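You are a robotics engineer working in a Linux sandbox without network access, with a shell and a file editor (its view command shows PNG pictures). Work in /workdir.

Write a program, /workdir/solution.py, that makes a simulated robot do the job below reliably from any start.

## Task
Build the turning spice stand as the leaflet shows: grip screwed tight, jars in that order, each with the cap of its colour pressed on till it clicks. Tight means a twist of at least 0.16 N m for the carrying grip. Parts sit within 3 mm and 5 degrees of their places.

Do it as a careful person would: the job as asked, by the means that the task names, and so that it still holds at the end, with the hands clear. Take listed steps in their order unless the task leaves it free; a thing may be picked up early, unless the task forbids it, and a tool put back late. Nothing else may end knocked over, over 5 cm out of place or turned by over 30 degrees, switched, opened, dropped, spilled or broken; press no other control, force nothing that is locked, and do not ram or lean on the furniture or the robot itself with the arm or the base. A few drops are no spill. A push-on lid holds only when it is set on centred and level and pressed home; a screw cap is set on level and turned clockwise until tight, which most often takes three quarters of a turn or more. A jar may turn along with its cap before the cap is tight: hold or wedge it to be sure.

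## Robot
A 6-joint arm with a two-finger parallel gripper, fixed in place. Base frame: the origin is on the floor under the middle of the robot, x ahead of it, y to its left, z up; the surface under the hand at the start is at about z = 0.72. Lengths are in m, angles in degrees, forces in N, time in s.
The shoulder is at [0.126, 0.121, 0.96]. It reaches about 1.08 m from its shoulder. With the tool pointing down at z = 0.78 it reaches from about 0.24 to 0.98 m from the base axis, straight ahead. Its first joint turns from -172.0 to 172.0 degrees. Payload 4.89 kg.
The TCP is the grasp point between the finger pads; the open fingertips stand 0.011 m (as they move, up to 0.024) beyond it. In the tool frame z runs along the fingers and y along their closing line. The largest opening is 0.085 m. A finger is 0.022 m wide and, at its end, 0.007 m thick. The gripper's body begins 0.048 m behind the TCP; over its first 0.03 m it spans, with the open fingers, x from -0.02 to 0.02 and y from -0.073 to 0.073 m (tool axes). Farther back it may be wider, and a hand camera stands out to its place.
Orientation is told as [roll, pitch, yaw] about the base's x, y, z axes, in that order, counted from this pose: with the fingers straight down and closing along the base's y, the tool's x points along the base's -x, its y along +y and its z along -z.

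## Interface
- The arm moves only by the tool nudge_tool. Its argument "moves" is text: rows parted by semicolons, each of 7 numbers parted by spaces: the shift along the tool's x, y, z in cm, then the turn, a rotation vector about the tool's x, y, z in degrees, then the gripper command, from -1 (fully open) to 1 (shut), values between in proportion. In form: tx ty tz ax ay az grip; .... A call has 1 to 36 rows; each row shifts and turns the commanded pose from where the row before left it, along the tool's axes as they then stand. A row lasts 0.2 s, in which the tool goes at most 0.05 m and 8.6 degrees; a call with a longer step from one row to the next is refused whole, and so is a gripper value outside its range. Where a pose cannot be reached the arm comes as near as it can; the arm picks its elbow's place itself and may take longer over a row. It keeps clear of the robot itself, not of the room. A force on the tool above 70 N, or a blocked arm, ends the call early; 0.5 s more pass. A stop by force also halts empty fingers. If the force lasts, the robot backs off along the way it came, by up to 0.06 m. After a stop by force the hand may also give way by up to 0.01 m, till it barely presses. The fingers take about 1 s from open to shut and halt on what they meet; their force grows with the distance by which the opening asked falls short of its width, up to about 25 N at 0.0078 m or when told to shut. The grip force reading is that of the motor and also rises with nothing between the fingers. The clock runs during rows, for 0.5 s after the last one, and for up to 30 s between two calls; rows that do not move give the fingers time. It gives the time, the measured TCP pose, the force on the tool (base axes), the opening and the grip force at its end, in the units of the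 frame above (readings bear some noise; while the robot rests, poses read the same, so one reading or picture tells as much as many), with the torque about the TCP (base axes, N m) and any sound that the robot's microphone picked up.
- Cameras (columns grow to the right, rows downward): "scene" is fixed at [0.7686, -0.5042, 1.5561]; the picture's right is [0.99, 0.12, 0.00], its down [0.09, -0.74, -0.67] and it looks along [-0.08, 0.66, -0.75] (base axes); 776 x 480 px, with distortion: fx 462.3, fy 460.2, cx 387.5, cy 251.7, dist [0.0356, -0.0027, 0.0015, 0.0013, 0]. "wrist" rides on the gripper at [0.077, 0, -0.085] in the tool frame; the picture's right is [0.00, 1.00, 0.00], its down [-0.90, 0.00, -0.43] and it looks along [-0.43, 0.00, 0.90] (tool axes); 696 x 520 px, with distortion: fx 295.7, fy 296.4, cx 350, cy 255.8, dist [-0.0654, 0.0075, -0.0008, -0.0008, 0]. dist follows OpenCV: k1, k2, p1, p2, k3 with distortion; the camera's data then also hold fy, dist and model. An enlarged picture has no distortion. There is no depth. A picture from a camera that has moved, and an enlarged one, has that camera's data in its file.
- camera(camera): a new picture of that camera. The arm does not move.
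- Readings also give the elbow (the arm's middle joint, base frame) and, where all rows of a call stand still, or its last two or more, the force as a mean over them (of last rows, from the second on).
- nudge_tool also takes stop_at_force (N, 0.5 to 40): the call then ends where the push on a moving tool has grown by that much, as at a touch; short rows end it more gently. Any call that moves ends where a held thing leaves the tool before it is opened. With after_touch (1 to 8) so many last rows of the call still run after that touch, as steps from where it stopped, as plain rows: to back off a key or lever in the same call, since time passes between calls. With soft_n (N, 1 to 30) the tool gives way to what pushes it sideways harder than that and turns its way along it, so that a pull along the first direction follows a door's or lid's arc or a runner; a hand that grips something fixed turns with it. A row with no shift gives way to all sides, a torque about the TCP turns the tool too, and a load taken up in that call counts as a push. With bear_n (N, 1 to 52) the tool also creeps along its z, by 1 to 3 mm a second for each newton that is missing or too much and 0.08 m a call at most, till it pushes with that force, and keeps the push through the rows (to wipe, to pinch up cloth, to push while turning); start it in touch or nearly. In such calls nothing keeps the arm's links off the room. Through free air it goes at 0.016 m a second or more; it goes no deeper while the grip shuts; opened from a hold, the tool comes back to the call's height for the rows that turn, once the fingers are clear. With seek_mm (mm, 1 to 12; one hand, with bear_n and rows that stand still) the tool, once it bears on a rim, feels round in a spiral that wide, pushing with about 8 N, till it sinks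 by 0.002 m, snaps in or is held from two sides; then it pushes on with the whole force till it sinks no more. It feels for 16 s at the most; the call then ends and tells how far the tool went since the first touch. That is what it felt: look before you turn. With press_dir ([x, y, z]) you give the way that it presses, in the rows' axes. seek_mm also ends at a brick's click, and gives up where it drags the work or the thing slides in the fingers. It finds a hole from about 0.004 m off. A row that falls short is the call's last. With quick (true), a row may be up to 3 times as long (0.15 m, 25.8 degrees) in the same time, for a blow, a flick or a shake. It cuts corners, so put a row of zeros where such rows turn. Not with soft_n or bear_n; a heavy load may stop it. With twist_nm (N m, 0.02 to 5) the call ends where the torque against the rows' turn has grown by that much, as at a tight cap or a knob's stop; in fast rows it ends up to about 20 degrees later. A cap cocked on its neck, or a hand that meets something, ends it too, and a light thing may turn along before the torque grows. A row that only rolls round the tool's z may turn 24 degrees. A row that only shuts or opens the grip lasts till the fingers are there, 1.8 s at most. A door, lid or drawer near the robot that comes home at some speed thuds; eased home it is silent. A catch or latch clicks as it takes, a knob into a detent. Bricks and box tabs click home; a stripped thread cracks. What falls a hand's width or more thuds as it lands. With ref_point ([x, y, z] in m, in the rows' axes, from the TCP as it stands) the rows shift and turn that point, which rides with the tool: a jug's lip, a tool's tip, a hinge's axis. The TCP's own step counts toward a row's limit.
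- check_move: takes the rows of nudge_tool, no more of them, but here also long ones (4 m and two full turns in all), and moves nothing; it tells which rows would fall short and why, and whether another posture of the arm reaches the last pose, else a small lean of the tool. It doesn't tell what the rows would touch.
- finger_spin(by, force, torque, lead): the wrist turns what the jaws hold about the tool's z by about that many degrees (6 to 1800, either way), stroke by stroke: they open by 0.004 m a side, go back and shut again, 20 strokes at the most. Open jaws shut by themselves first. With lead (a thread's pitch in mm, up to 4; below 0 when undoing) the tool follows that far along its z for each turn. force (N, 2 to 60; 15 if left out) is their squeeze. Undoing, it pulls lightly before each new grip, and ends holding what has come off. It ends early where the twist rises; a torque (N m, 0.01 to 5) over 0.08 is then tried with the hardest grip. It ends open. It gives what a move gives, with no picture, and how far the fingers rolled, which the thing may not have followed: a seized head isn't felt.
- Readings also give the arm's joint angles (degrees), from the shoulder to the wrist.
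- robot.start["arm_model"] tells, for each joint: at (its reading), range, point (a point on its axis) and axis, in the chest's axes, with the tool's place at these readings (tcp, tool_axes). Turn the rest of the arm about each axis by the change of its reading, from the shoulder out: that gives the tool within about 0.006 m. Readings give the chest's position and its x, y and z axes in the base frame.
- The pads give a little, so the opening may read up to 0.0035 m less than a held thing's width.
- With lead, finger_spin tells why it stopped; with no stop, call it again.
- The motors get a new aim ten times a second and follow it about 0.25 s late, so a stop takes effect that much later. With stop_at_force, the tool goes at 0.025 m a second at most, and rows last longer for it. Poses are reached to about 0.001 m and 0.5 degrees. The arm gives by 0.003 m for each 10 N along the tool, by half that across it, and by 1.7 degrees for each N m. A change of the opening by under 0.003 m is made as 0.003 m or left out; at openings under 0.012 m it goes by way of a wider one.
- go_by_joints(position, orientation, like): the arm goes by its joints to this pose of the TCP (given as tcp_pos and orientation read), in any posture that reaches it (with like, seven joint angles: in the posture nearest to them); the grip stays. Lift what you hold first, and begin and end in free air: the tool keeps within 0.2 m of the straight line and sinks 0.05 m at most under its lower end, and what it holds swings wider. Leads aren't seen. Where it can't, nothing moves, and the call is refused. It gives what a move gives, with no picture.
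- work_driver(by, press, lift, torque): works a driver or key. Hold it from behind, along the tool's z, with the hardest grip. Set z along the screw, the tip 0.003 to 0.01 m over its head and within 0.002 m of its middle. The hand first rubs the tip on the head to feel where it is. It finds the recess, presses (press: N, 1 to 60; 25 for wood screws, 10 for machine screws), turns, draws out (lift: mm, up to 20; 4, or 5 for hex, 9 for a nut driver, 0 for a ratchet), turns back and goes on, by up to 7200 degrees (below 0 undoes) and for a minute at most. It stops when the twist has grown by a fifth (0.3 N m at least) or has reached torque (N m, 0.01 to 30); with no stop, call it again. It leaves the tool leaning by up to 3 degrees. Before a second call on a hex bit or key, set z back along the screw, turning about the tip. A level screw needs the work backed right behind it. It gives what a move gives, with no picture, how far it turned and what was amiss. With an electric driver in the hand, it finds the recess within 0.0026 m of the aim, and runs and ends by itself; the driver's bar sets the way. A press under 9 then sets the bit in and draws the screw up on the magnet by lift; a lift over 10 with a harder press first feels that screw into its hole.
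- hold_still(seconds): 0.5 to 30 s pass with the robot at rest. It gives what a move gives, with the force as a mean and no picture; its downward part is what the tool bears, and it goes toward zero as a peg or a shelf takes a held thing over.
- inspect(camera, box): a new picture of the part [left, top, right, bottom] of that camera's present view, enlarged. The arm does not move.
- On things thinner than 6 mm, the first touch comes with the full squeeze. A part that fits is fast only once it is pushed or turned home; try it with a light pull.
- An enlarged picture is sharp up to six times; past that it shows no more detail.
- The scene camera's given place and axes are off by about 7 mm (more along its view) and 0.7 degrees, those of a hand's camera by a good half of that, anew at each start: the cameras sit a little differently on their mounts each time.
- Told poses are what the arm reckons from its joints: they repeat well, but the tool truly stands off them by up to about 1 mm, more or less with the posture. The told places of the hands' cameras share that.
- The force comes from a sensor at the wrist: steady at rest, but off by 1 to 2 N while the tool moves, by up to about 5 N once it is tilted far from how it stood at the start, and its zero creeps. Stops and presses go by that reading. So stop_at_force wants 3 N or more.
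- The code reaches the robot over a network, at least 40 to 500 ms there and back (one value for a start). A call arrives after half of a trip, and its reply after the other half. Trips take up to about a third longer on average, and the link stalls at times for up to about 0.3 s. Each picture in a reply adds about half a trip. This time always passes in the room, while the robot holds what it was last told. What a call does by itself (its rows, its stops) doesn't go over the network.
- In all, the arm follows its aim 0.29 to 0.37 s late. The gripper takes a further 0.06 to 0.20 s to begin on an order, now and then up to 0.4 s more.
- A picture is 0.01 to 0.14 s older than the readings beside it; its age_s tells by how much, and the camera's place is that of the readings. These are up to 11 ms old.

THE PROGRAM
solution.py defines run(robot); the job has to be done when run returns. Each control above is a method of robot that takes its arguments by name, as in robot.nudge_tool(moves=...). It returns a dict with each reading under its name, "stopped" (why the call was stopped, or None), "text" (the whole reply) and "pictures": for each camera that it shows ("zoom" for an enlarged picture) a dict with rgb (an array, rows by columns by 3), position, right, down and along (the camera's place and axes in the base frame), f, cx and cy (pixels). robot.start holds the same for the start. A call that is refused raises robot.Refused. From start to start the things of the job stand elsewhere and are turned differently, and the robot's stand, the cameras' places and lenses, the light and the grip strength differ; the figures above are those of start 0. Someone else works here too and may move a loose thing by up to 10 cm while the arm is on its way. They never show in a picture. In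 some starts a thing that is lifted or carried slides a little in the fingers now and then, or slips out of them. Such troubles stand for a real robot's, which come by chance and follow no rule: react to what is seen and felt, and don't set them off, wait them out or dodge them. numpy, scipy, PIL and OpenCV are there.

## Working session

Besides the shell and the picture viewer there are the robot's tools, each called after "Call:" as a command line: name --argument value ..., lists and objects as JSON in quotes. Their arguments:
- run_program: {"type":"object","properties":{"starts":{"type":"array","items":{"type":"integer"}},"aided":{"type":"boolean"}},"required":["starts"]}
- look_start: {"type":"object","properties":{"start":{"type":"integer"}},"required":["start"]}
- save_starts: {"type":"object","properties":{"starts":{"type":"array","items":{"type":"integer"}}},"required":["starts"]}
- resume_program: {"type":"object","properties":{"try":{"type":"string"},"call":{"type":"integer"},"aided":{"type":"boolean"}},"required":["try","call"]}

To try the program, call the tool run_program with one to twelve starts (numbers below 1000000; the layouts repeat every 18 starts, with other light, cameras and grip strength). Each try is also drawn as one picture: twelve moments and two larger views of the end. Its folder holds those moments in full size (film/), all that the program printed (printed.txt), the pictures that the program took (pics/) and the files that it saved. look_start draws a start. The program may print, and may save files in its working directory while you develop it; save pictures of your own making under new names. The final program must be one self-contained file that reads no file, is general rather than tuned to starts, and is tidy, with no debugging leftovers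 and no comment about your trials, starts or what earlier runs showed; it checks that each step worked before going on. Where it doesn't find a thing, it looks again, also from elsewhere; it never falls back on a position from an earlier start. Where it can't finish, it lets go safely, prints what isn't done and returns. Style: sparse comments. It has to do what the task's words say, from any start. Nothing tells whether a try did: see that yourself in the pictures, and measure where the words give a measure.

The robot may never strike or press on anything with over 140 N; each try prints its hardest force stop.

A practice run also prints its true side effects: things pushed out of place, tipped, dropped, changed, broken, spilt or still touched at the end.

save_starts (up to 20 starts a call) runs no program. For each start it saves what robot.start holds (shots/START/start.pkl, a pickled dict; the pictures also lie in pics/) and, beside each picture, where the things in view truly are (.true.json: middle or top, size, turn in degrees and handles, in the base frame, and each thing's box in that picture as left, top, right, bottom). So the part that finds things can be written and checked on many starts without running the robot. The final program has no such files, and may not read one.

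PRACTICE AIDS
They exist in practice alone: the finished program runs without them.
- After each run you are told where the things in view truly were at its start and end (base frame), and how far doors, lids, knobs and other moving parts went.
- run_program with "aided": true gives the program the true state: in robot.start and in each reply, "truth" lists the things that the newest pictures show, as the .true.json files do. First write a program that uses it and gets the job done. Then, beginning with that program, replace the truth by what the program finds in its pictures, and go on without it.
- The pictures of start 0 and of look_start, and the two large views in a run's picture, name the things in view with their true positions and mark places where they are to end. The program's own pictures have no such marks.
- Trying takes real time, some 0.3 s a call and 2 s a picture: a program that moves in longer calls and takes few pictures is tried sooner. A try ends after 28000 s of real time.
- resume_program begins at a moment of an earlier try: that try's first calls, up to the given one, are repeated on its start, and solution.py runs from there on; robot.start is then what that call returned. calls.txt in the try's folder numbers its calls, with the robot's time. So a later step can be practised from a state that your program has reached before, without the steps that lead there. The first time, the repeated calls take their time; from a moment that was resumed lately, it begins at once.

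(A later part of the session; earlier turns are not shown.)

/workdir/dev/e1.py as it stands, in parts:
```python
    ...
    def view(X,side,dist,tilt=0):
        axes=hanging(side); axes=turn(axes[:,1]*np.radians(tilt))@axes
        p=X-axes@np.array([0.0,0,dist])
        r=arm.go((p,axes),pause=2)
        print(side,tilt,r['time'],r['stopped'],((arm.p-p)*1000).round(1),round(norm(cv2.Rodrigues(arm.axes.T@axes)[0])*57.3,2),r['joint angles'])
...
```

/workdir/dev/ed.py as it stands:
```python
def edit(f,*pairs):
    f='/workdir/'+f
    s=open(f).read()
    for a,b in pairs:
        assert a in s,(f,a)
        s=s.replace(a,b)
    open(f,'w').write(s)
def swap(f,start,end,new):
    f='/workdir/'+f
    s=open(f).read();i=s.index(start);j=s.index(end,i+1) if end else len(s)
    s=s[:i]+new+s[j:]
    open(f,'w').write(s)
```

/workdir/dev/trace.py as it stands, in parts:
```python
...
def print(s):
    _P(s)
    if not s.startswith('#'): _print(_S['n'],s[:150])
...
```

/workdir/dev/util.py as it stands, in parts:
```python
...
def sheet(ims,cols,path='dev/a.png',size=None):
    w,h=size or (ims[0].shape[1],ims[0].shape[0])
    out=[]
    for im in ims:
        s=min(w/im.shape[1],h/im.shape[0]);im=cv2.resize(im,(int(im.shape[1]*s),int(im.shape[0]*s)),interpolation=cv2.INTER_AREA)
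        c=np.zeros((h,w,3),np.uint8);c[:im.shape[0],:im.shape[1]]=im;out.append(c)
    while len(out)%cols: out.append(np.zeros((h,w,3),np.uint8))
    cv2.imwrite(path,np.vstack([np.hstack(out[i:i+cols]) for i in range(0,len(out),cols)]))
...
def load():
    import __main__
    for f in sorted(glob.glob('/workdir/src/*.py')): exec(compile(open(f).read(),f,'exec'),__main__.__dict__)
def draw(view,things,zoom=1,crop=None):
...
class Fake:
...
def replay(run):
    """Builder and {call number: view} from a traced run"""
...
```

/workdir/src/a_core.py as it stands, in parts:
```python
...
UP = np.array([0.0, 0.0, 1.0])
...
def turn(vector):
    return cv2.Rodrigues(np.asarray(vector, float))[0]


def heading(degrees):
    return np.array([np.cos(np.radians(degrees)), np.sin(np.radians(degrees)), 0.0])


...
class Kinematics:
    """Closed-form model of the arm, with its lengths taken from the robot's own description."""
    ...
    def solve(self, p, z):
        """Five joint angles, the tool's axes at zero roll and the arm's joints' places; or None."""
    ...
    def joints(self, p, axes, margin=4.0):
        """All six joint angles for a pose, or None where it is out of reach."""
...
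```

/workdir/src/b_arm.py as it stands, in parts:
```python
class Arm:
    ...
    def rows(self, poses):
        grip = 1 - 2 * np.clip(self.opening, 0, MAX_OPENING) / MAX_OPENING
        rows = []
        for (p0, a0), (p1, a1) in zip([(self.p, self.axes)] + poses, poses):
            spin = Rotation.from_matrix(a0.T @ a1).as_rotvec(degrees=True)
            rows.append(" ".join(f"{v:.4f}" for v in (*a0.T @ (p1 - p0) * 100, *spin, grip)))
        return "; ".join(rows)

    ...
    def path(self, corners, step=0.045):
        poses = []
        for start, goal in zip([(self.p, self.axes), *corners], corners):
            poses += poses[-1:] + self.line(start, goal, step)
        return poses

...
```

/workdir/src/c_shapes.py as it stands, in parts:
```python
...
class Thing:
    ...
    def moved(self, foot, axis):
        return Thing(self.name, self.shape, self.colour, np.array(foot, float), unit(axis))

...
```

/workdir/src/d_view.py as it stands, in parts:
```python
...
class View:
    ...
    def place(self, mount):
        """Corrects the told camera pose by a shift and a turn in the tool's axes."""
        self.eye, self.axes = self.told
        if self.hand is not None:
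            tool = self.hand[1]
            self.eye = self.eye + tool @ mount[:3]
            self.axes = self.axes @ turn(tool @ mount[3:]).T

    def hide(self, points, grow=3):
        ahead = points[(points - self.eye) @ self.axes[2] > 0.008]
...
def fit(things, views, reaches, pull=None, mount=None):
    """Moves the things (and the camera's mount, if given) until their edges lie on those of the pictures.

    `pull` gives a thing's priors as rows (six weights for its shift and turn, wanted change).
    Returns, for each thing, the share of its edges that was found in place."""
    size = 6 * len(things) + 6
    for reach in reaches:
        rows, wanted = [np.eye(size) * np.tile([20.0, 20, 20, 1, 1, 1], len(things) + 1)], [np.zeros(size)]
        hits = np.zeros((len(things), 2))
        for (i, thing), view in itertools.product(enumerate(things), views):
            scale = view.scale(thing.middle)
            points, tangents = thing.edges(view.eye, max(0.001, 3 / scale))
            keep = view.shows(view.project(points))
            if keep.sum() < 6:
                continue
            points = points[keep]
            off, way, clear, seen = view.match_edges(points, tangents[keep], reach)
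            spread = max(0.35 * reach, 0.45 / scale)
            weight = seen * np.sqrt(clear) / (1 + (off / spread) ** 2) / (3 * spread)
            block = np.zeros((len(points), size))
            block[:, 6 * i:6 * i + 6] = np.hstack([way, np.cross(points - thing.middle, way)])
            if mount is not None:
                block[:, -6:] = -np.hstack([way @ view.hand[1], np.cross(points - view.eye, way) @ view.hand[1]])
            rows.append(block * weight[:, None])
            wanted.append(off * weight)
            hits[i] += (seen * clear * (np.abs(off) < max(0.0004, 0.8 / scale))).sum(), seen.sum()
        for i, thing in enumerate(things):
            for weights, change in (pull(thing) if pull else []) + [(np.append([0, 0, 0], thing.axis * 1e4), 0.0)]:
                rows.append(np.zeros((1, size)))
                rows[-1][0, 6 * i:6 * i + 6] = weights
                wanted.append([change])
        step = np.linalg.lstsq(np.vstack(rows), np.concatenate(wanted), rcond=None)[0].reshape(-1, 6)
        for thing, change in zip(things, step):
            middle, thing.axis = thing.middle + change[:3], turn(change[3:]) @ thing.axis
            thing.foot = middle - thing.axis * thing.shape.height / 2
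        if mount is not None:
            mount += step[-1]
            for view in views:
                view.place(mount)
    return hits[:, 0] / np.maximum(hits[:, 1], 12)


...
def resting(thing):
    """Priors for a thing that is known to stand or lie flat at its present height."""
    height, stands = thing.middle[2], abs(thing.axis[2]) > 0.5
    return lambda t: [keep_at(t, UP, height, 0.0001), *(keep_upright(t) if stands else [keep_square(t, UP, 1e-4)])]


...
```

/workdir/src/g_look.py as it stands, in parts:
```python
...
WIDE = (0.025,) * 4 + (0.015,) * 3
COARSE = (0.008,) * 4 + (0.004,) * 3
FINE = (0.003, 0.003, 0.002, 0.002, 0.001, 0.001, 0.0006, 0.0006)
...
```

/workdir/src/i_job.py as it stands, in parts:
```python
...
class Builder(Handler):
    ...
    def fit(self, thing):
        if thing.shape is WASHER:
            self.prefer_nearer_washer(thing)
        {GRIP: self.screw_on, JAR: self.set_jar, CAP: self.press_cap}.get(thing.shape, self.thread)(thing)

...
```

Call:
run_program --starts '[67,66,49,35,53,25]' --aided true

```text
start 67: the program ran to its end; ended at 104 s after 105 calls; force stops 0; side effects: none; picture: runs/018_start67/film.png
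truly, at the start (base frame, m): bearing washer middle [0.729, 0.446, 0.742], turned -45.0 degrees; ball ring middle [0.789, 0.386, 0.743], turned -45.0 degrees; bearing washer middle [0.585, 0.607, 0.742], turned -45.0 degrees; turntable middle [0.321, 0.553, 0.748], turned 139.0 degrees; brass collar middle [0.568, 0.709, 0.733], turned 165.0 degrees; salt jar middle [1.087, 0.245, 0.747], turned 141.0 degrees; pepper jar middle [0.942, 0.296, 0.758], turned 47.0 degrees; chilli jar middle [0.879, 0.146, 0.758], turned -154.0 degrees; curry jar middle [0.631, 0.511, 0.758], turned -127.0 degrees; thyme jar middle [0.799, 0.239, 0.758], turned 40.0 degrees; ginger jar middle [0.959, 0.209, 0.758], turned -167.0 degrees; toothpick jar middle [1.047, 0.115, 0.758], turned 42.0 degrees; carrying grip middle [0.386, 0.714, 0.743], turned -8.0 degrees; white jar cap middle [0.811, -0.076, 0.728], turned -87.0 degrees; black jar cap middle [0.581, 0.12, 0.728], turned -131.0 degrees; red jar cap middle [0.933, 0.024, 0.736], turned -53.0 degrees
truly, at the end (base frame, m): bearing washer middle [0.729, 0.446, 0.742], turned -45.0 degrees; ball ring middle [0.789, 0.386, 0.743], turned -45.0 degrees; bearing washer middle [0.585, 0.607, 0.742], turned -45.0 degrees; turntable middle [0.321, 0.553, 0.748], turned 139.0 degrees; brass collar middle [0.568, 0.709, 0.733], turned 165.0 degrees; salt jar middle [1.087, 0.245, 0.747], turned 141.0 degrees; pepper jar middle [0.942, 0.296, 0.758], turned 47.0 degrees; chilli jar middle [0.879, 0.146, 0.758], turned -154.0 degrees; curry jar middle [0.631, 0.511, 0.758], turned -127.0 degrees; thyme jar middle [0.799, 0.239, 0.758], turned 40.0 degrees; ginger jar middle [0.959, 0.209, 0.758], turned -167.0 degrees; toothpick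 jar middle [1.047, 0.115, 0.758], turned 42.0 degrees; carrying grip middle [0.386, 0.714, 0.743], turned -8.0 degrees; white jar cap middle [0.811, -0.076, 0.728], turned -87.0 degrees; black jar cap middle [0.581, 0.12, 0.728], turned -131.0 degrees; red jar cap middle [0.933, 0.024, 0.736], turned -53.0 degrees
102 Stopped: the base is not to be seen.
105 Not done: lower washer, ball ring, upper washer, turntable, brass collar, carrying grip, toothpick jar, ginger jar, thyme jar, curry jar, chilli jar,

start 66: the program ran to its end; ended at 140 s after 73 calls; force stops 0; side effects: spice cage is still touched; picture: runs/018_start66/film.png
truly, at the start (base frame, m): bearing washer middle [0.552, 0.411, 0.742], turned -45.0 degrees; ball ring middle [0.612, 0.351, 0.743], turned -45.0 degrees; bearing washer middle [0.409, 0.571, 0.742], turned -45.0 degrees; turntable middle [0.215, 0.485, 0.748], turned 151.0 degrees; brass collar middle [0.272, 0.642, 0.736], turned -118.0 degrees; salt jar middle [0.755, 0.102, 0.758], turned -75.0 degrees; pepper jar middle [0.907, 0.13, 0.758], turned 31.0 degrees; chilli jar middle [0.683, 0.129, 0.758], turned -108.0 degrees; curry jar middle [0.71, 0.29, 0.758], turned -20.0 degrees; thyme jar middle [0.626, 0.231, 0.758], turned -45.0 degrees; ginger jar middle [0.77, 0.2, 0.758], turned -135.0 degrees; toothpick jar middle [0.848, -0.016, 0.741], turned -130.0 degrees; carrying grip middle [0.309, 0.863, 0.735], turned 93.0 degrees; white jar cap middle [0.554, -0.054, 0.728], turned -73.0 degrees; black jar cap middle [0.381, 0.097, 0.728], turned 82.0 degrees; red jar cap middle [0.628, 0.017, 0.736], turned -45.0 degrees
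truly, at the end (base frame, m): bearing washer middle [0.552, 0.411, 0.742], turned -45.0 degrees; ball ring middle [0.467, 0.27, 0.853], turned -37.0 degrees; bearing washer middle [0.409, 0.571, 0.742], turned -45.0 degrees; turntable middle [0.215, 0.485, 0.748], turned 151.0 degrees; brass collar middle [0.272, 0.642, 0.736], turned -118.0 degrees; salt jar middle [0.755, 0.102, 0.758], turned -75.0 degrees; pepper jar middle [0.907, 0.13, 0.758], turned 31.0 degrees; chilli jar middle [0.683, 0.129, 0.758], turned -108.0 degrees; curry jar middle [0.71, 0.29, 0.758], turned -20.0 degrees; thyme jar middle [0.626, 0.231, 0.758], turned -45.0 degrees; ginger jar middle [0.77, 0.2, 0.758], turned -135.0 degrees; toothpick jar middle [0.848, -0.016, 0.741], turned -130.0 degrees; carrying grip middle [0.309, 0.863, 0.735], turned 93.0 degrees; white jar cap middle [0.554, -0.054, 0.728], turned -73.0 degrees; black jar cap middle [0.381, 0.097, 0.728], turned 82.0 degrees; red jar cap middle [0.628, 0.017, 0.736], turned -45.0 degrees
73 HELD free ([-0.1, 0.4, 14.3], 0.94, 'err[-1.4, 0.5, 0.4] tilt 0/1')
73 true in tool [-0.7, -0.9, 14.7] mount [2.2, -1.5, -2.8, 0.2, -4.5, -17.5]

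start 49: the program ran to its end; ended at 122 s after 72 calls; force stops 0; side effects: spice cage is still touched; picture: runs/018_start49/film.png
truly, at the start (base frame, m): bearing washer middle [0.729, 0.446, 0.742], turned -45.0 degrees; ball ring middle [0.789, 0.386, 0.743], turned -45.0 degrees; bearing washer middle [0.585, 0.607, 0.742], turned -45.0 degrees; turntable middle [0.321, 0.553, 0.748], turned 139.0 degrees; brass collar middle [0.568, 0.709, 0.733], turned 165.0 degrees; salt jar middle [1.087, 0.245, 0.747], turned 141.0 degrees; pepper jar middle [0.942, 0.296, 0.758], turned 47.0 degrees; chilli jar middle [0.879, 0.146, 0.758], turned -154.0 degrees; curry jar middle [0.631, 0.511, 0.758], turned -127.0 degrees; thyme jar middle [0.799, 0.239, 0.758], turned 40.0 degrees; ginger jar middle [0.959, 0.209, 0.758], turned -167.0 degrees; toothpick jar middle [1.047, 0.115, 0.758], turned 42.0 degrees; carrying grip middle [0.386, 0.714, 0.743], turned -8.0 degrees; white jar cap middle [0.811, -0.076, 0.728], turned -87.0 degrees; black jar cap middle [0.581, 0.12, 0.728], turned -131.0 degrees; red jar cap middle [0.933, 0.024, 0.736], turned -53.0 degrees
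truly, at the end (base frame, m): bearing washer middle [0.729, 0.446, 0.742], turned -45.0 degrees; ball ring middle [0.643, 0.305, 0.853], turned -45.0 degrees; bearing washer middle [0.585, 0.607, 0.742], turned -45.0 degrees; turntable middle [0.321, 0.553, 0.748], turned 139.0 degrees; brass collar middle [0.568, 0.709, 0.733], turned 165.0 degrees; salt jar middle [1.087, 0.245, 0.747], turned 141.0 degrees; pepper jar middle [0.942, 0.296, 0.758], turned 47.0 degrees; chilli jar middle [0.879, 0.146, 0.758], turned -154.0 degrees; curry jar middle [0.631, 0.511, 0.758], turned -127.0 degrees; thyme jar middle [0.799, 0.239, 0.758], turned 40.0 degrees; ginger jar middle [0.959, 0.209, 0.758], turned -167.0 degrees; toothpick jar middle [1.047, 0.115, 0.758], turned 42.0 degrees; carrying grip middle [0.386, 0.714, 0.743], turned -8.0 degrees; white jar cap middle [0.811, -0.076, 0.728], turned -87.0 degrees; black jar cap middle [0.581, 0.12, 0.728], turned -131.0 degrees; red jar cap middle [0.933, 0.024, 0.736], turned -53.0 degrees
72 HELD free ([0.7, 0.1, 14.9], 0.91, 'err[0.2, -0.1, 0.2] tilt 0/0')
72 true in tool [0.8, 0.2, 15.1] mount [0.4, -0.2, -2.9, -6.6, -12.2, -0.6]

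start 35: the program ran to its end; ended at 125 s after 73 calls; force stops 0; side effects: spice cage is still touched; picture: runs/018_start35/film.png
truly, at the start (base frame, m): bearing washer middle [0.623, 0.411, 0.742], turned -45.0 degrees; ball ring middle [0.683, 0.351, 0.743], turned -45.0 degrees; bearing washer middle [0.479, 0.571, 0.742], turned -45.0 degrees; turntable middle [0.24, 0.535, 0.748], turned 48.0 degrees; brass collar middle [0.535, 0.692, 0.728], turned -162.0 degrees; salt jar middle [0.679, 0.14, 0.758], turned 170.0 degrees; pepper jar middle [0.875, 0.166, 0.758], turned 7.0 degrees; chilli jar middle [0.916, 0.105, 0.758], turned -117.0 degrees; curry jar middle [0.721, 0.294, 0.758], turned 156.0 degrees; thyme jar middle [0.697, 0.231, 0.758], turned -45.0 degrees; ginger jar middle [0.81, 0.021, 0.758], turned -150.0 degrees; toothpick jar middle [0.896, -0.05, 0.741], turned -135.0 degrees; carrying grip middle [0.324, 0.7, 0.743], turned -116.0 degrees; white jar cap middle [0.72, 0.092, 0.736], turned -45.0 degrees; black jar cap middle [0.332, 0.316, 0.734], turned -156.0 degrees; red jar cap middle [0.734, 0.001, 0.736], turned 34.0 degrees
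truly, at the end (base frame, m): bearing washer middle [0.623, 0.411, 0.742], turned -45.0 degrees; ball ring middle [0.538, 0.269, 0.853], turned -90.0 degrees; bearing washer middle [0.479, 0.571, 0.742], turned -45.0 degrees; turntable middle [0.24, 0.535, 0.748], turned 48.0 degrees; brass collar middle [0.535, 0.692, 0.728], turned -162.0 degrees; salt jar middle [0.679, 0.14, 0.758], turned 170.0 degrees; pepper jar middle [0.875, 0.166, 0.758], turned 7.0 degrees; chilli jar middle [0.916, 0.105, 0.758], turned -117.0 degrees; curry jar middle [0.721, 0.294, 0.758], turned 156.0 degrees; thyme jar middle [0.697, 0.231, 0.758], turned -45.0 degrees; ginger jar middle [0.81, 0.021, 0.758], turned -150.0 degrees; toothpick jar middle [0.896, -0.05, 0.741], turned -135.0 degrees; carrying grip middle [0.324, 0.7, 0.743], turned -116.0 degrees; white jar cap middle [0.72, 0.092, 0.736], turned -45.0 degrees; black jar cap middle [0.332, 0.316, 0.734], turned -156.0 degrees; red jar cap middle [0.734, 0.001, 0.736], turned 34.0 degrees
73 HELD free ([0.5, 0.1, 14.3], 0.92, 'err[-0.7, -0.7, 0.8] tilt 0/0')
73 true in tool [-0.5, 0.1, 15.1] mount [-4.8, 1.5, 0.4, 0.1, -0.6, 5.8]

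start 53: the program ran to its end; ended at 140 s after 73 calls; force stops 0; side effects: spice cage is still touched; picture: runs/018_start53/film.png
truly, at the start (base frame, m): bearing washer middle [0.623, 0.411, 0.742], turned -45.0 degrees; ball ring middle [0.683, 0.351, 0.743], turned -45.0 degrees; bearing washer middle [0.479, 0.571, 0.742], turned -45.0 degrees; turntable middle [0.24, 0.535, 0.748], turned 48.0 degrees; brass collar middle [0.534, 0.692, 0.728], turned -162.0 degrees; salt jar middle [0.679, 0.14, 0.758], turned 170.0 degrees; pepper jar middle [0.875, 0.166, 0.758], turned 8.0 degrees; chilli jar middle [0.916, 0.106, 0.758], turned -117.0 degrees; curry jar middle [0.721, 0.294, 0.758], turned 156.0 degrees; thyme jar middle [0.697, 0.231, 0.758], turned -45.0 degrees; ginger jar middle [0.81, 0.021, 0.758], turned -150.0 degrees; toothpick jar middle [0.896, -0.049, 0.741], turned -135.0 degrees; carrying grip middle [0.324, 0.7, 0.743], turned -116.0 degrees; white jar cap middle [0.72, 0.092, 0.736], turned -45.0 degrees; black jar cap middle [0.331, 0.316, 0.734], turned -156.0 degrees; red jar cap middle [0.734, 0.002, 0.736], turned 35.0 degrees
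truly, at the end (base frame, m): bearing washer middle [0.623, 0.411, 0.742], turned -45.0 degrees; ball ring middle [0.539, 0.269, 0.853], turned -90.0 degrees; bearing washer middle [0.479, 0.571, 0.742], turned -45.0 degrees; turntable middle [0.24, 0.535, 0.748], turned 48.0 degrees; brass collar middle [0.534, 0.692, 0.728], turned -162.0 degrees; salt jar middle [0.679, 0.14, 0.758], turned 170.0 degrees; pepper jar middle [0.875, 0.166, 0.758], turned 8.0 degrees; chilli jar middle [0.916, 0.106, 0.758], turned -117.0 degrees; curry jar middle [0.721, 0.294, 0.758], turned 156.0 degrees; thyme jar middle [0.697, 0.231, 0.758], turned -45.0 degrees; ginger jar middle [0.81, 0.021, 0.758], turned -150.0 degrees; toothpick jar middle [0.896, -0.049, 0.741], turned -135.0 degrees; carrying grip middle [0.324, 0.7, 0.743], turned -116.0 degrees; white jar cap middle [0.72, 0.092, 0.736], turned -45.0 degrees; black jar cap middle [0.331, 0.316, 0.734], turned -156.0 degrees; red jar cap middle [0.734, 0.002, 0.736], turned 35.0 degrees
73 HELD free ([-0.5, -1.2, 14.4], 0.93, 'err[1.2, -1.1, 0.7] tilt 1/0')
73 true in tool [-0.4, 0.4, 15.1] mount [-2.1, 2.0, -1.6, -10.0, 2.6, -6.1]

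start 25: the program ran to its end; ended at 143 s after 73 calls; force stops 0; side effects: spice cage is still touched; picture: runs/018_start25/film.png
truly, at the start (base frame, m): bearing washer middle [0.658, 0.376, 0.742], turned -45.0 degrees; ball ring middle [0.718, 0.316, 0.743], turned -45.0 degrees; bearing washer middle [0.515, 0.536, 0.742], turned -45.0 degrees; turntable middle [0.298, 0.448, 0.748], turned 125.0 degrees; brass collar middle [0.422, 0.596, 0.736], turned -69.0 degrees; salt jar middle [0.877, 0.014, 0.758], turned 49.0 degrees; pepper jar middle [0.988, 0.052, 0.758], turned 129.0 degrees; chilli jar middle [0.949, -0.067, 0.75], turned 163.0 degrees; curry jar middle [0.609, 0.446, 0.758], turned -66.0 degrees; thyme jar middle [0.778, 0.228, 0.758], turned 158.0 degrees; ginger jar middle [0.652, 0.02, 0.758], turned 134.0 degrees; toothpick jar middle [0.955, 0.118, 0.758], turned -118.0 degrees; carrying grip middle [0.354, 0.659, 0.743], turned -159.0 degrees; white jar cap middle [0.768, 0.037, 0.736], turned -115.0 degrees; black jar cap middle [0.426, 0.309, 0.736], turned -161.0 degrees; red jar cap middle [0.674, -0.058, 0.728], turned -118.0 degrees
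truly, at the end (base frame, m): bearing washer middle [0.658, 0.376, 0.742], turned -45.0 degrees; ball ring middle [0.574, 0.234, 0.853], turned -121.0 degrees; bearing washer middle [0.515, 0.536, 0.742], turned -45.0 degrees; turntable middle [0.298, 0.448, 0.748], turned 125.0 degrees; brass collar middle [0.422, 0.596, 0.736], turned -69.0 degrees; salt jar middle [0.877, 0.014, 0.758], turned 49.0 degrees; pepper jar middle [0.988, 0.052, 0.758], turned 129.0 degrees; chilli jar middle [0.949, -0.067, 0.75], turned 163.0 degrees; curry jar middle [0.609, 0.446, 0.758], turned -66.0 degrees; thyme jar middle [0.778, 0.228, 0.758], turned 158.0 degrees; ginger jar middle [0.652, 0.02, 0.758], turned 134.0 degrees; toothpick jar middle [0.955, 0.118, 0.758], turned -118.0 degrees; carrying grip middle [0.354, 0.659, 0.743], turned -159.0 degrees; white jar cap middle [0.768, 0.037, 0.736], turned -115.0 degrees; black jar cap middle [0.426, 0.309, 0.736], turned -161.0 degrees; red jar cap middle [0.674, -0.058, 0.728], turned -118.0 degrees
73 HELD free ([-0.7, -0.2, 14.8], 0.95, 'err[0.3, -0.5, 0.1] tilt 0/1')
73 true in tool [-0.8, 0.3, 14.9] mount [-3.9, -0.5, 7.2, -9.9, -0.6, -6.9]
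```

```bash
cd /workdir && cat > dev/t43.py <<'E'
import sys,re,time;sys.path.insert(0,'dev')
from util import *
load()
np.set_printoptions(linewidth=200,suppress=True)
for run in sys.argv[1:]:
    c,V=replay(run)
    al=[V[l['n']] for l in V.log[:13]]
    cal=[v for v in al if v.kind=='camera'];zo=[v for v in al if v.kind!='camera']
    m=np.zeros(6)
    for v in al: v.place(m)
    base=c.station.base
    def show(tag):
        print(run,tag,(m*1000).round(1),(base.foot*1000).round(1),[fit([base.moved(base.foot,UP)],[v],[.0005])[0].round(2).item() for v in cal+zo])
    fit([base], cal, WIDE + COARSE, resting(base), m);show('a')
    fit([base], cal, COARSE+FINE, keep_upright, m);show('b')
    for v in cal:
        b=base.moved(base.foot,UP);q=fit([b],[v],COARSE+FINE,keep_upright);print('   ',((b.foot-base.foot)*1000).round(1),(v.hand[1].T@(b.foot-base.foot)*1000).round(1),q.round(2),v.eye.round(3),c.arm.model.joints(*v.hand[:2],margin=-5).round(0))
    for v in zo: v.place(m)
    if run==sys.argv[1]: sheet([draw(v,[base]) for v in zo],2)
    fit([base], cal+zo, FINE[2:]+(.0005,)*3, keep_upright, m);show('c')
E
python3 dev/t43.py 018_start67 018_start53 018_start49
```

```text
018_start67 a [  3.4   3.1   0.5 -10.2  -2.   -0. ] [646.5 303.4 728. ] [0.93, 0.38, 0.68, 0.79, 0.52, 0.77, 0.83, 0.79, 0.54, 0.21, 0.3, 0.17, 0.25]
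018_start67 b [  2.9   2.7   0.7 -12.   -0.3  -0.1] [646.4 303.5 727.8] [0.93, 0.34, 0.69, 0.8, 0.56, 0.79, 0.83, 0.77, 0.53, 0.22, 0.3, 0.16, 0.25]
    [ 0.1 -0.1 -0.2] [-0.  -0.2  0.2] [0.92] [0.588 0.238 1.044] [ 15.  25.  87. 111.  90. -30.]
    [2.6 0.3 0.1] [-1.6  2.1 -0.1] [0.82] [0.6   0.359 1.195] [15. 22. 68. 90. 90. 60.]
    [-0.2  0.2  0.5] [ 0.3 -0.  -0.5] [0.71] [0.6   0.36  0.964] [ 15.  31.  91. 122.  90.  61.]
    [ 0.1  0.  -0. ] [-0.1 -0.1  0. ] [0.8] [0.475 0.367 1.024] [ 29.  23.  93. 115.  90. -15.]
    [-0.8  0.2  0.1] [ 0.3  0.7 -0.3] [0.83] [0.531 0.182 0.922] [  5.  19. 121. 163.  72. -36.]
    [ 0.2 -0.2  0.1] [ 0.  -0.3 -0.1] [0.81] [0.656 0.308 0.999] [ 20.  48.  57.  84.  99. -23.]
    [-0.2  0.3 -0.3] [-0.1  0.3  0.3] [0.83] [0.714 0.125 1.024] [  4.  36.  72. 108.  90. -41.]
    [-0.1  0.1 -0.3] [-0.1  0.   0.3] [0.78] [0.697 0.235 0.964] [  15.   31.   91.  121.   90. -109.]
    [ 1.  -3.2 -1.3] [3.2 1.  1.3] [0.89] [0.698 0.233 1.194] [  15.   22.   68.   90.   90. -110.]
018_start67 c [  3.1   2.7   0.8 -12.2  -1.   -0.2] [646.3 303.6 727.8] [0.93, 0.32, 0.7, 0.8, 0.62, 0.78, 0.83, 0.77, 0.53, 0.51, 0.34, 0.94, 0.76]
018_start53 a [-2.5  2.2 -1.1 -9.5  3.7 -6.1] [539.3 268.6 728. ] [0.84, 0.9, 0.88, 0.8, 0.81, 0.74, 0.82, 0.82, 0.91, 0.2, 0.33, 0.32, 0.21]
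018_start53 b [-2.4  2.4 -1.9 -9.1  3.5 -5.9] [539.2 268.7 728.9] [0.84, 0.9, 0.86, 0.81, 0.78, 0.75, 0.83, 0.83, 0.91, 0.2, 0.37, 0.32, 0.22]
    [-0.1 -0.1  0.2] [ 0.2 -0.  -0.2] [0.84] [0.481 0.227 1.047] [ 16.  11. 105. 117.  90. -29.]
    [ 0.2 -0.3  0. ] [-0.3 -0.1 -0. ] [0.9] [0.491 0.318 1.197] [15.  6. 89. 95. 90. 60.]
    [-0.  0.  0.] [ 0.1 -0.  -0. ] [0.86] [0.491 0.317 0.967] [ 15.  17. 111. 128.  90.  59.]
    [ 0.2  0.  -0.3] [-0.1 -0.1  0.3] [0.81] [0.367 0.331 1.027] [ 32.   9. 111. 120.  90. -13.]
    [-0.4 -0.1  0.3] [ 0.1  0.2 -0.4] [0.83] [0.423 0.146 0.925] [  1.   6. 139. 166.  70. -41.]
    [ 0.1 -0.1  0. ] [-0.  -0.1 -0. ] [0.79] [0.549 0.273 1.   ] [ 21.  32.  84.  96.  99. -23.]
    [ 0.1 -0.1  0.1] [ 0.  -0.1 -0.1] [0.83] [0.61  0.093 1.027] [  1.  21.  95. 116.  90. -44.]
    [-0.   0.1 -0.1] [-0.1 -0.   0.1] [0.83] [0.583 0.201 0.966] [  15.   17.  111.  129.   90. -111.]
    [ 0.2 -0.1 -0.4] [ 0.2 -0.1  0.4] [0.9] [0.584 0.2   1.198] [  14.    6.   89.   94.   90. -111.]
018_start53 c [ -2.1   2.   -1.6 -10.    2.6  -6.1] [539.2 268.7 728.7] [0.84, 0.9, 0.87, 0.81, 0.79, 0.75, 0.83, 0.85, 0.91, 0.86, 0.74, 0.95, 0.89]
018_start49 a [  0.4   0.   -3.1  -5.7 -11.8  -0.7] [644.2 304.6 728. ] [0.93, 0.89, 0.87, 0.83, 0.8, 0.93, 0.8, 0.84, 0.95, 0.31, 0.26, 0.29, 0.25]
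018_start49 b [  0.3   0.1  -3.3  -5.6 -11.6  -0.5] [644.2 304.7 728.3] [0.93, 0.91, 0.88, 0.83, 0.81, 0.91, 0.8, 0.86, 0.95, 0.31, 0.27, 0.31, 0.24]
    [-0.2  0.1 -0.4] [0.1 0.2 0.4] [0.92] [0.585 0.238 1.049] [ 15.  24.  88. 112.  90. -31.]
    [ 0.  -0.4 -0.4] [-0.2 -0.3  0.4] [0.91] [0.586 0.356 1.198] [16. 21. 70. 91. 90. 60.]
    [ 0.   0.1 -0. ] [0.  0.1 0. ] [0.87] [0.587 0.356 0.969] [ 15.  29.  92. 122.  90.  60.]
    [ 0.5 -0.2 -0.4] [-0.2 -0.5  0.4] [0.81] [0.466 0.365 1.029] [ 30.  22.  94. 116.  90. -16.]
    [ 0.1  0.4 -0.3] [-0.2  0.2  0.4] [0.83] [0.525 0.179 0.926] [  5.  18. 122. 162.  72. -38.]
    [ 0.1 -0.1 -0.1] [-0.  -0.1  0. ] [0.93] [0.65  0.31  1.001] [ 21.  46.  59.  85.  99. -23.]
    [-0.1  0.2 -0. ] [-0.1  0.2  0. ] [0.81] [0.711 0.127 1.028] [  4.  35.  74. 109.  90. -42.]
    [ 0.1  0.2 -0.3] [-0.1 -0.3  0.3] [0.89] [0.687 0.24  0.968] [  16.   30.   92.  122.   90. -110.]
    [-0.1 -0.2 -0.7] [0.1 0.3 0.7] [0.94] [0.688 0.238 1.198] [  15.   20.   70.   91.   90. -111.]
018_start49 c [  0.4  -0.2  -2.9  -6.6 -12.2  -0.6] [644.3 304.9 727.9] [0.92, 0.87, 0.85, 0.81, 0.8, 0.93, 0.81, 0.86, 0.95, 0.84, 0.76, 1.0, 0.81]
```

View /workdir/dev/a.png

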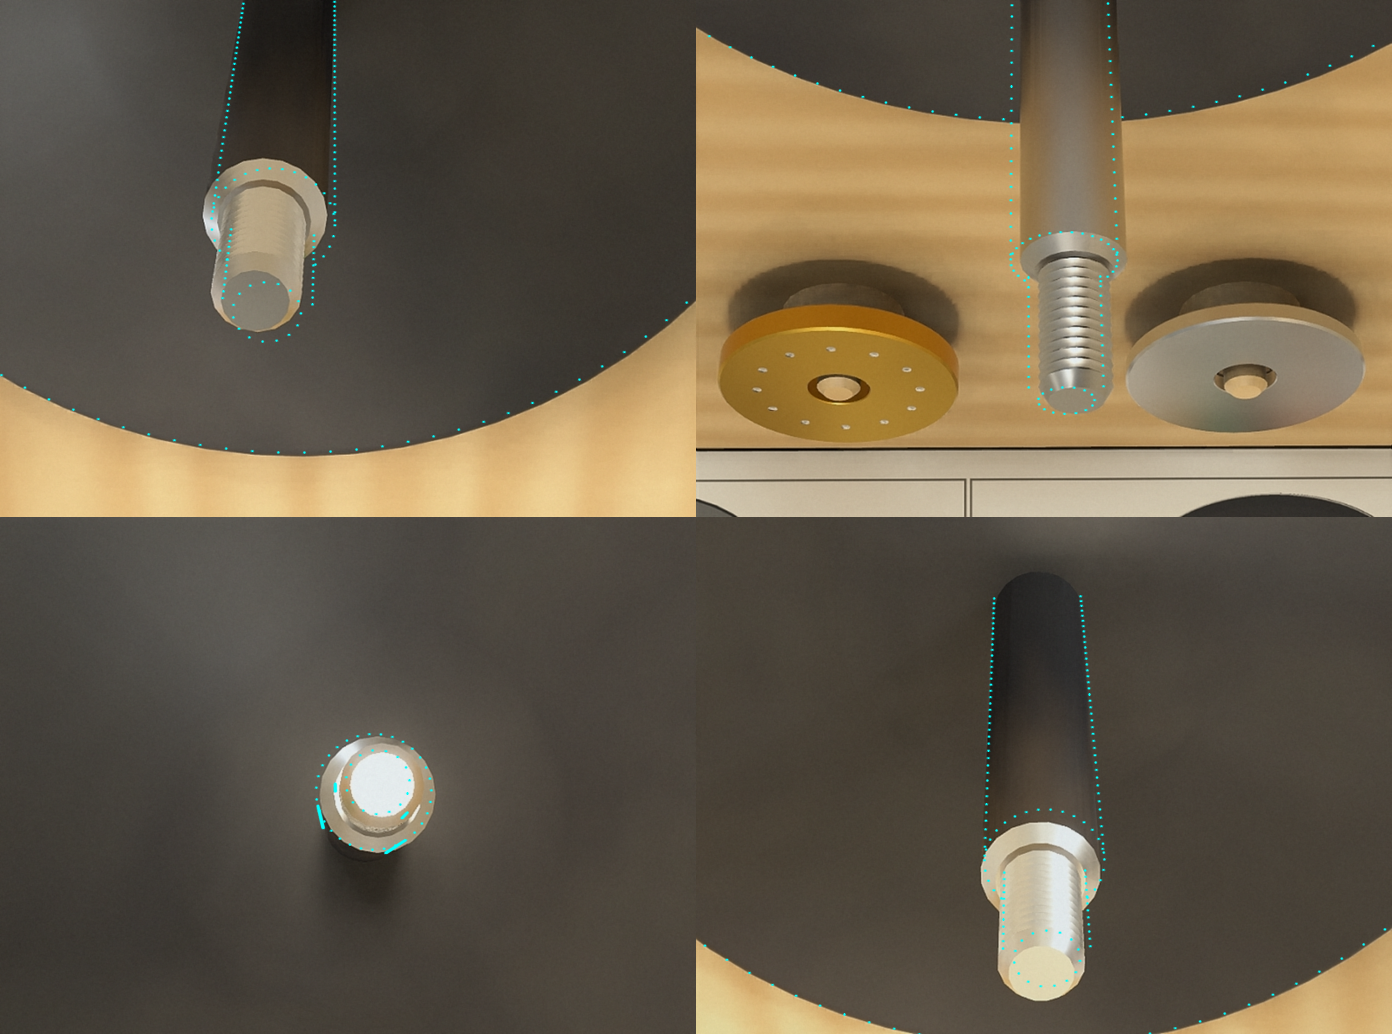

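```bash
cd /workdir && cat src/a_core.py; python3 - <<'E'
import pickle
s=pickle.load(open('/workdir/shots/13/start.pkl','rb'))
print(s.keys());print(s['arm_model'])
E
```

```text
"""Builds the turning spice stand: bearing, turntable, collar, grip, jars and caps."""
import collections
import contextlib
import functools
import itertools

import cv2
import numpy as np
from scipy.optimize import linear_sum_assignment
from scipy.spatial.transform import Rotation

UP = np.array([0.0, 0.0, 1.0])
FINGERS_DOWN = np.diag([-1.0, 1.0, -1.0])
MAX_OPENING, MAX_ROWS = 0.085, 36


class Trouble(Exception):
    """A step did not work."""


class NoWay(Trouble):
    """The arm cannot get to a place; it has not moved."""


# ---------------------------------------------------------------- geometry

def unit(v):
    v = np.asarray(v, float)
    return v / np.maximum(np.linalg.norm(v, axis=-1, keepdims=True), 1e-12)


def norm(v):
    return float(np.linalg.norm(v))


def turn(vector):
    return cv2.Rodrigues(np.asarray(vector, float))[0]


def heading(degrees):
    return np.array([np.cos(np.radians(degrees)), np.sin(np.radians(degrees)), 0.0])


def bearing(v):
    return float(np.degrees(np.arctan2(v[1], v[0])))


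def flat(v):
    return np.array([v[0], v[1], 0.0])


def at_height(p, z):
    return np.concatenate([p[..., :2], np.full_like(p[..., :1], z)], axis=-1)


def wrap(degrees):
    return (degrees + 180.0) % 360.0 - 180.0


def angle(a, b):
    return float(np.degrees(np.arccos(np.clip(unit(a) @ unit(b), -1, 1))))


def swing(a, b):
    """The smallest rotation that takes direction a to direction b."""
    axis = np.cross(a, b)
    if norm(axis) < 1e-9:
        axis = across(a)[0]
    return turn(unit(axis) * np.radians(angle(a, b)))


def across(axis):
    first = unit(np.cross(axis, UP if abs(axis[2]) < 0.8 else [1.0, 0.0, 0.0]))
    return first, np.cross(axis, first)


def tool_axes(z, x):
    z = unit(z)
    x = unit(x - z * (x @ z))
    return np.column_stack([x, np.cross(z, x), z])


def hanging(side):
    """Fingers straight down, the camera towards the heading `side`."""
    return tool_axes(-UP, heading(side))


def finger_reach(width):
    """How far the fingertips stand beyond the TCP at this opening."""
    return float(np.sqrt(0.0571 ** 2 - (width / 2 - 0.0049) ** 2) - 0.0325)


# ---------------------------------------------------------------- arm

class Kinematics:
    """Closed-form model of the arm, with its lengths taken from the robot's own description."""

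    def __init__(self, start):
        model = start["arm_model"]
        points = np.array(model["point"]) + start["chest position"]
        tcp = np.array(model["tcp"]) + start["chest position"]
        left, last = np.array(model["axis"][1]), np.array(model["axis"][6])

        def planar(v):
            return norm(v - left * (v @ left))

        self.origin = points[0]
        self.upper = planar(points[3] - points[1])
        self.fore = planar(points[4] - points[3])
        self.offset = (points[5] - points[0]) @ left
        self.link = abs((points[6] - points[5]) @ model["axis"][5])
        self.hand = (tcp - points[5]) @ last
        self.limits = np.array(model["range"])[[0, 1, 3, 4, 5, 6]]

    def solve(self, p, z):
        """Five joint angles, the tool's axes at zero roll and the arm's joints' places; or None."""
        wrist = p - self.hand * z
        rel = wrist - self.origin
        radius = np.hypot(rel[0], rel[1])
        if radius < self.offset + 0.05:
            return None
        q1 = bearing(rel) - np.degrees(np.arcsin(self.offset / radius))
        out, left = heading(q1), heading(q1 + 90)
        link = unit(np.cross(left, z)) * -1.0
        knuckle = wrist - self.link * link
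        u, h = (knuckle - self.origin) @ out, knuckle[2] - self.origin[2]
        bend = (u * u + h * h - self.upper ** 2 - self.fore ** 2) / (2 * self.upper * self.fore)
        if abs(bend) >= 1:
            return None
        q3 = np.arccos(bend)
        q2 = np.arctan2(u, h) - np.arctan2(self.fore * np.sin(q3), self.upper + self.fore * np.cos(q3))
        pitch = np.arctan2(link[2], link @ out)
        q5 = np.arccos(np.clip(z @ left, -1, 1))
        joints = np.array([q1, *np.degrees([q2, q3, q2 + q3 + pitch, q5])])
        elbow = self.origin + self.upper * (np.sin(q2) * out + np.cos(q2) * UP)
        return joints, tool_axes(z, -link), (elbow, knuckle - self.offset * left, knuckle, wrist)

    def joints(self, p, axes, margin=4.0):
        """All six joint angles for a pose, or None where it is out of reach."""
        found = self.solve(p, axes[:, 2])
        if found is None:
            return None
        zero = found[1]
        q = np.append(found[0], np.degrees(np.arctan2(axes[:, 0] @ zero[:, 1], axes[:, 0] @ zero[:, 0])))
        inside = (q > self.limits[:, 0] + margin) & (q < self.limits[:, 1] - margin)
        return q if inside.all() and q[2] > 2 * margin else None

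    @staticmethod
    def self_clearance(q):
        """Roughly how far the arm is from leaning back on the robot's body or folding on to itself."""
        lean = q[1] - np.interp(q[0], (20, 30, 55, 85), (-25, -14, -14, 2))
        return 0.4 * np.radians(min(lean, 156 - q[2], 144 - q[4]))
dict_keys(['stopped', 'text', 'time', 'tcp_pos', 'orientation', 'ft_force', 'wrist_torque', 'gripper_width', 'finger_force', 'joint angles', 'elbow', 'chest position', 'chest axes', 'pictures', 'arm_model'])
{'at': [67.43, -4.42, 0.0, 107.2, 102.77, 90.01, 67.43], 'range': [[-170.0, 170.0], [-95.0, 112.0], [0.0, 0.0], [2.0, 164.0], [-66.0, 273.0], [-170.0, 170.0], [-175.0, 175.0]], 'point': [[0.06, 0.0, 0.0], [-0.0674, 0.053, 0.0], [-0.0674, 0.053, 0.0], [0.041, -0.0275, 0.4237], [0.1877, 0.3255, 0.337], [0.0704, 0.3742, 0.337], [0.1088, 0.4665, 0.237]], 'axis': [[0.0, 0.0, 1.0], [-0.9234, 0.3838, 0.0], [0.0, 0.0, 0.0], [-0.9234, 0.3838, 0.0], [0.9234, -0.3838, 0.0], [-0.3838, -0.9234, 0.0002], [0.0001, -0.0003, -1.0]], 'slides': [False, False, False, False, False, False, False], 'tcp': [0.1088, 0.4665, 0.0949], 'tool_axes': [[-1.0, -0.0001, -0.0001], [-0.0001, 1.0, -0.0003], [0.0001, -0.0003, -1.0]]}
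```

```bash
cd /workdir && mkdir -p bak/src6 && cp src/*.py bak/src6/ && cat > /tmp/e.py <<'E'
import sys;sys.path.insert(0,'/workdir/dev')
from ed import *
edit('src/a_core.py',('''    @staticmethod
    def self_clearance''','''    def sway(self, p, z, point):
        """How a point on the hand shifts and turns with each of joints two to five (six rows, four columns)."""
        found = self.solve(p, z)
        if found is None:
            return np.zeros((6, 4))
        joints, zero, (elbow, _, knuckle, wrist) = found
        left = heading(joints[0] + 90)
        hinges = (self.origin, left), (elbow, left), (knuckle, left), (wrist, zero[:, 0])
        return np.column_stack([np.append(np.cross(axis, point - pivot), axis) for pivot, axis in hinges])

    @staticmethod
    def self_clearance'''))
E
python3 /tmp/e.py; cat > dev/t44.py <<'E'
import sys,re,time;sys.path.insert(0,'dev')
from util import *
import scipy.linalg
src=''.join(open(f).read() for f in sorted(glob.glob('/workdir/src/*.py')))
src=src.replace('''            tool = self.hand[1]
            self.eye = self.eye + tool @ mount[:3]
            self.axes = self.axes @ turn(tool @ mount[3:]).T''','''            tool = self.hand[1]
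            self.sway=np.hstack([scipy.linalg.block_diag(tool,tool),MODEL.sway(self.hand[0],tool[:,2],self.eye)])
            ch=self.sway[:,:len(mount)]@mount
            self.eye = self.eye + ch[:3]
            self.axes = self.axes @ turn(ch[3:]).T''')
src=src.replace('size = 6 * len(things) + 6','size = 6 * len(things) + 10').replace("np.tile([20.0, 20, 20, 1, 1, 1], len(things) + 1)","np.append(np.tile([20.0, 20, 20, 1, 1, 1], len(things) + 1),[1]*4)")
src=src.replace("block[:, -6:] = -np.hstack([way @ view.hand[1], np.cross(points - view.eye, way) @ view.hand[1]])","block[:, -10:] = -np.hstack([way, np.cross(points - view.eye, way)]) @ view.sway")
src=src.replace("        step = np.linalg.lstsq(np.vstack(rows), np.concatenate(wanted), rcond=None)[0].reshape(-1, 6)\n","""        if mount is not None:
            rows.append(np.eye(size)[-4:]/SIG);wanted.append(-mount[-4:]/SIG)
        full = np.linalg.lstsq(np.vstack(rows), np.concatenate(wanted), rcond=None)[0];step=full[:-10].reshape(-1, 6)
""").replace("mount += step[-1]","mount += full[-10:]")
exec(src)
MODEL=Kinematics(Fake(0).start)
np.set_printoptions(linewidth=200,suppress=True)
for run in sys.argv[1:]:
  for SIG in (1e-6,.002,.01):
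    c,V=replay(run)
    al=[V[l['n']] for l in V.log[:13]]
    cal=[v for v in al if v.kind=='camera'];zo=[v for v in al if v.kind!='camera']
    m=np.zeros(10)
    for v in al: v.place(m)
    base=c.station.base
    def show(tag):
        q=[fit([base.moved(base.foot,UP)],[v],[.0005])[0].round(2).item() for v in cal+zo]
        print(run,SIG,tag,(m*1000).round(1),(base.foot*1000).round(1),np.round(q,2),np.mean(q).round(3))
    fit([base], cal, WIDE + COARSE, resting(base), m)
    fit([base], cal, COARSE+FINE, keep_upright, m)
    for v in zo: v.place(m)
    fit([base], cal+zo, FINE+(.0005,)*3, keep_upright, m);show('c')
E
python3 dev/t44.py 018_start67 018_start53 018_start49 018_start66 018_start35 018_start25
```

```text
018_start67 1e-06 c [  3.1   2.6   0.9 -12.7  -1.1  -0.4   0.    0.    0.   -0. ] [646.3 303.7 727.7] [0.92 0.31 0.71 0.81 0.66 0.79 0.83 0.77 0.52 0.51 0.35 0.97 0.73] 0.683
018_start67 0.002 c [ 3.2  3.9  0.1 -5.2 -1.5 -5.1  0.5 -0.6  5.3 -6.8] [643.8 305.7 728. ] [0.94 0.86 0.93 0.81 0.82 0.74 0.84 0.82 0.61 0.85 0.35 0.94 0.91] 0.802
018_start67 0.01 c [ 3.6  4.  -0.8 -4.2 -3.3 -5.7  3.8 -4.5  7.6 -9.3] [644.1 306.9 728.3] [0.92 0.85 0.92 0.81 0.83 0.75 0.84 0.83 0.95 0.82 0.76 0.93 0.86] 0.852
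018_start53 1e-06 c [ -2.1   2.   -1.6 -10.    2.6  -6.1  -0.   -0.    0.   -0. ] [539.2 268.7 728.7] [0.84 0.9  0.87 0.81 0.79 0.75 0.83 0.85 0.91 0.86 0.74 0.95 0.89] 0.845
018_start53 0.002 c [-2.2  2.1 -1.8 -9.7  2.9 -6.5  0.3 -1.2  1.  -0.9] [539.3 269.1 729.1] [0.84 0.9  0.88 0.81 0.82 0.74 0.84 0.87 0.91 0.87 0.76 0.94 0.9 ] 0.852
018_start53 0.01 c [-2.2  2.1 -1.8 -9.7  2.9 -6.5  0.5 -1.4  1.1 -0.9] [539.4 269.1 729.1] [0.84 0.9  0.88 0.8  0.82 0.73 0.84 0.87 0.91 0.87 0.76 0.94 0.89] 0.85
018_start49 1e-06 c [  0.4  -0.2  -2.9  -6.6 -12.2  -0.6  -0.   -0.   -0.   -0. ] [644.3 304.9 727.9] [0.92 0.87 0.84 0.81 0.8  0.93 0.81 0.86 0.95 0.84 0.76 1.   0.81] 0.862
018_start49 0.002 c [  0.4  -0.1  -3.4  -5.9 -11.8  -1.4  -0.5   0.1  -1.2  -1.7] [644.5 305.6 728.7] [0.93 0.91 0.84 0.82 0.81 0.92 0.82 0.86 0.95 0.87 0.75 1.   0.8 ] 0.868
018_start49 0.01 c [  0.4  -0.1  -3.4  -5.9 -11.8  -1.5  -0.7   0.3  -1.3  -1.9] [644.5 305.7 728.8] [0.93 0.91 0.84 0.82 0.81 0.92 0.82 0.86 0.93 0.88 0.75 1.   0.8 ] 0.867
018_start66 1e-06 c [  2.2  -1.6  -2.8   0.2  -4.5 -17.6  -0.    0.   -0.    0. ] [466.5 270.1 728.9] [0.82 0.87 0.9  0.77 0.76 0.67 0.79 0.85 0.88 0.85 0.77 0.99 0.8 ] 0.825
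018_start66 0.002 c [  2.2  -1.6  -2.7  -0.1  -4.4 -17.1  -0.1   1.3  -1.4   0.6] [466.4 269.9 728.5] [0.82 0.86 0.9  0.78 0.78 0.69 0.81 0.84 0.86 0.85 0.78 0.99 0.81] 0.828
018_start66 0.01 c [  2.2  -1.6  -2.8  -0.1  -4.4 -17.   -0.    1.4  -1.7   0.6] [466.4 269.9 728.4] [0.82 0.86 0.91 0.79 0.78 0.7  0.8  0.85 0.85 0.85 0.78 0.99 0.82] 0.831
018_start35 1e-06 c [-4.8  1.5  0.4  0.1 -0.5  5.8  0.   0.   0.   0. ] [537.8 269.2 728.3] [0.89 0.97 0.85 0.79 0.79 0.8  0.83 0.85 0.86 0.88 0.8  1.   0.77] 0.852
018_start35 0.002 c [-4.8  1.4  0.7 -0.3 -0.9  6.8 -0.  -0.   0.5  1.5] [537.8 268.6 728. ] [0.89 0.92 0.85 0.79 0.82 0.77 0.83 0.86 0.88 0.85 0.8  1.   0.8 ] 0.851
018_start35 0.01 c [-4.8  1.4  0.7 -0.4 -0.9  6.9 -0.  -0.   0.5  1.6] [537.8 268.6 728. ] [0.89 0.9  0.86 0.8  0.82 0.77 0.83 0.86 0.89 0.85 0.8  0.99 0.8 ] 0.851
018_start25 1e-06 c [-3.9 -0.5  7.2 -9.9 -0.6 -6.9 -0.  -0.   0.  -0. ] [573.1 233.6 728. ] [0.93 0.87 0.89 0.77 0.79 0.81 0.82 0.88 0.91 0.87 0.78 0.99 0.96] 0.867
018_start25 0.002 c [-4.  -0.5  7.  -9.1 -0.4 -8.  -1.1  0.1  0.6 -1.6] [572.9 234.2 728.7] [0.93 0.87 0.91 0.79 0.73 0.82 0.81 0.87 0.9  0.9  0.79 0.99 0.94] 0.865
018_start25 0.01 c [-4.  -0.5  7.1 -9.1 -0.3 -8.2 -2.   0.4  0.9 -1.8] [572.8 234.2 729. ] [0.92 0.87 0.91 0.78 0.72 0.82 0.81 0.86 0.9  0.9  0.79 0.99 0.94] 0.862
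```

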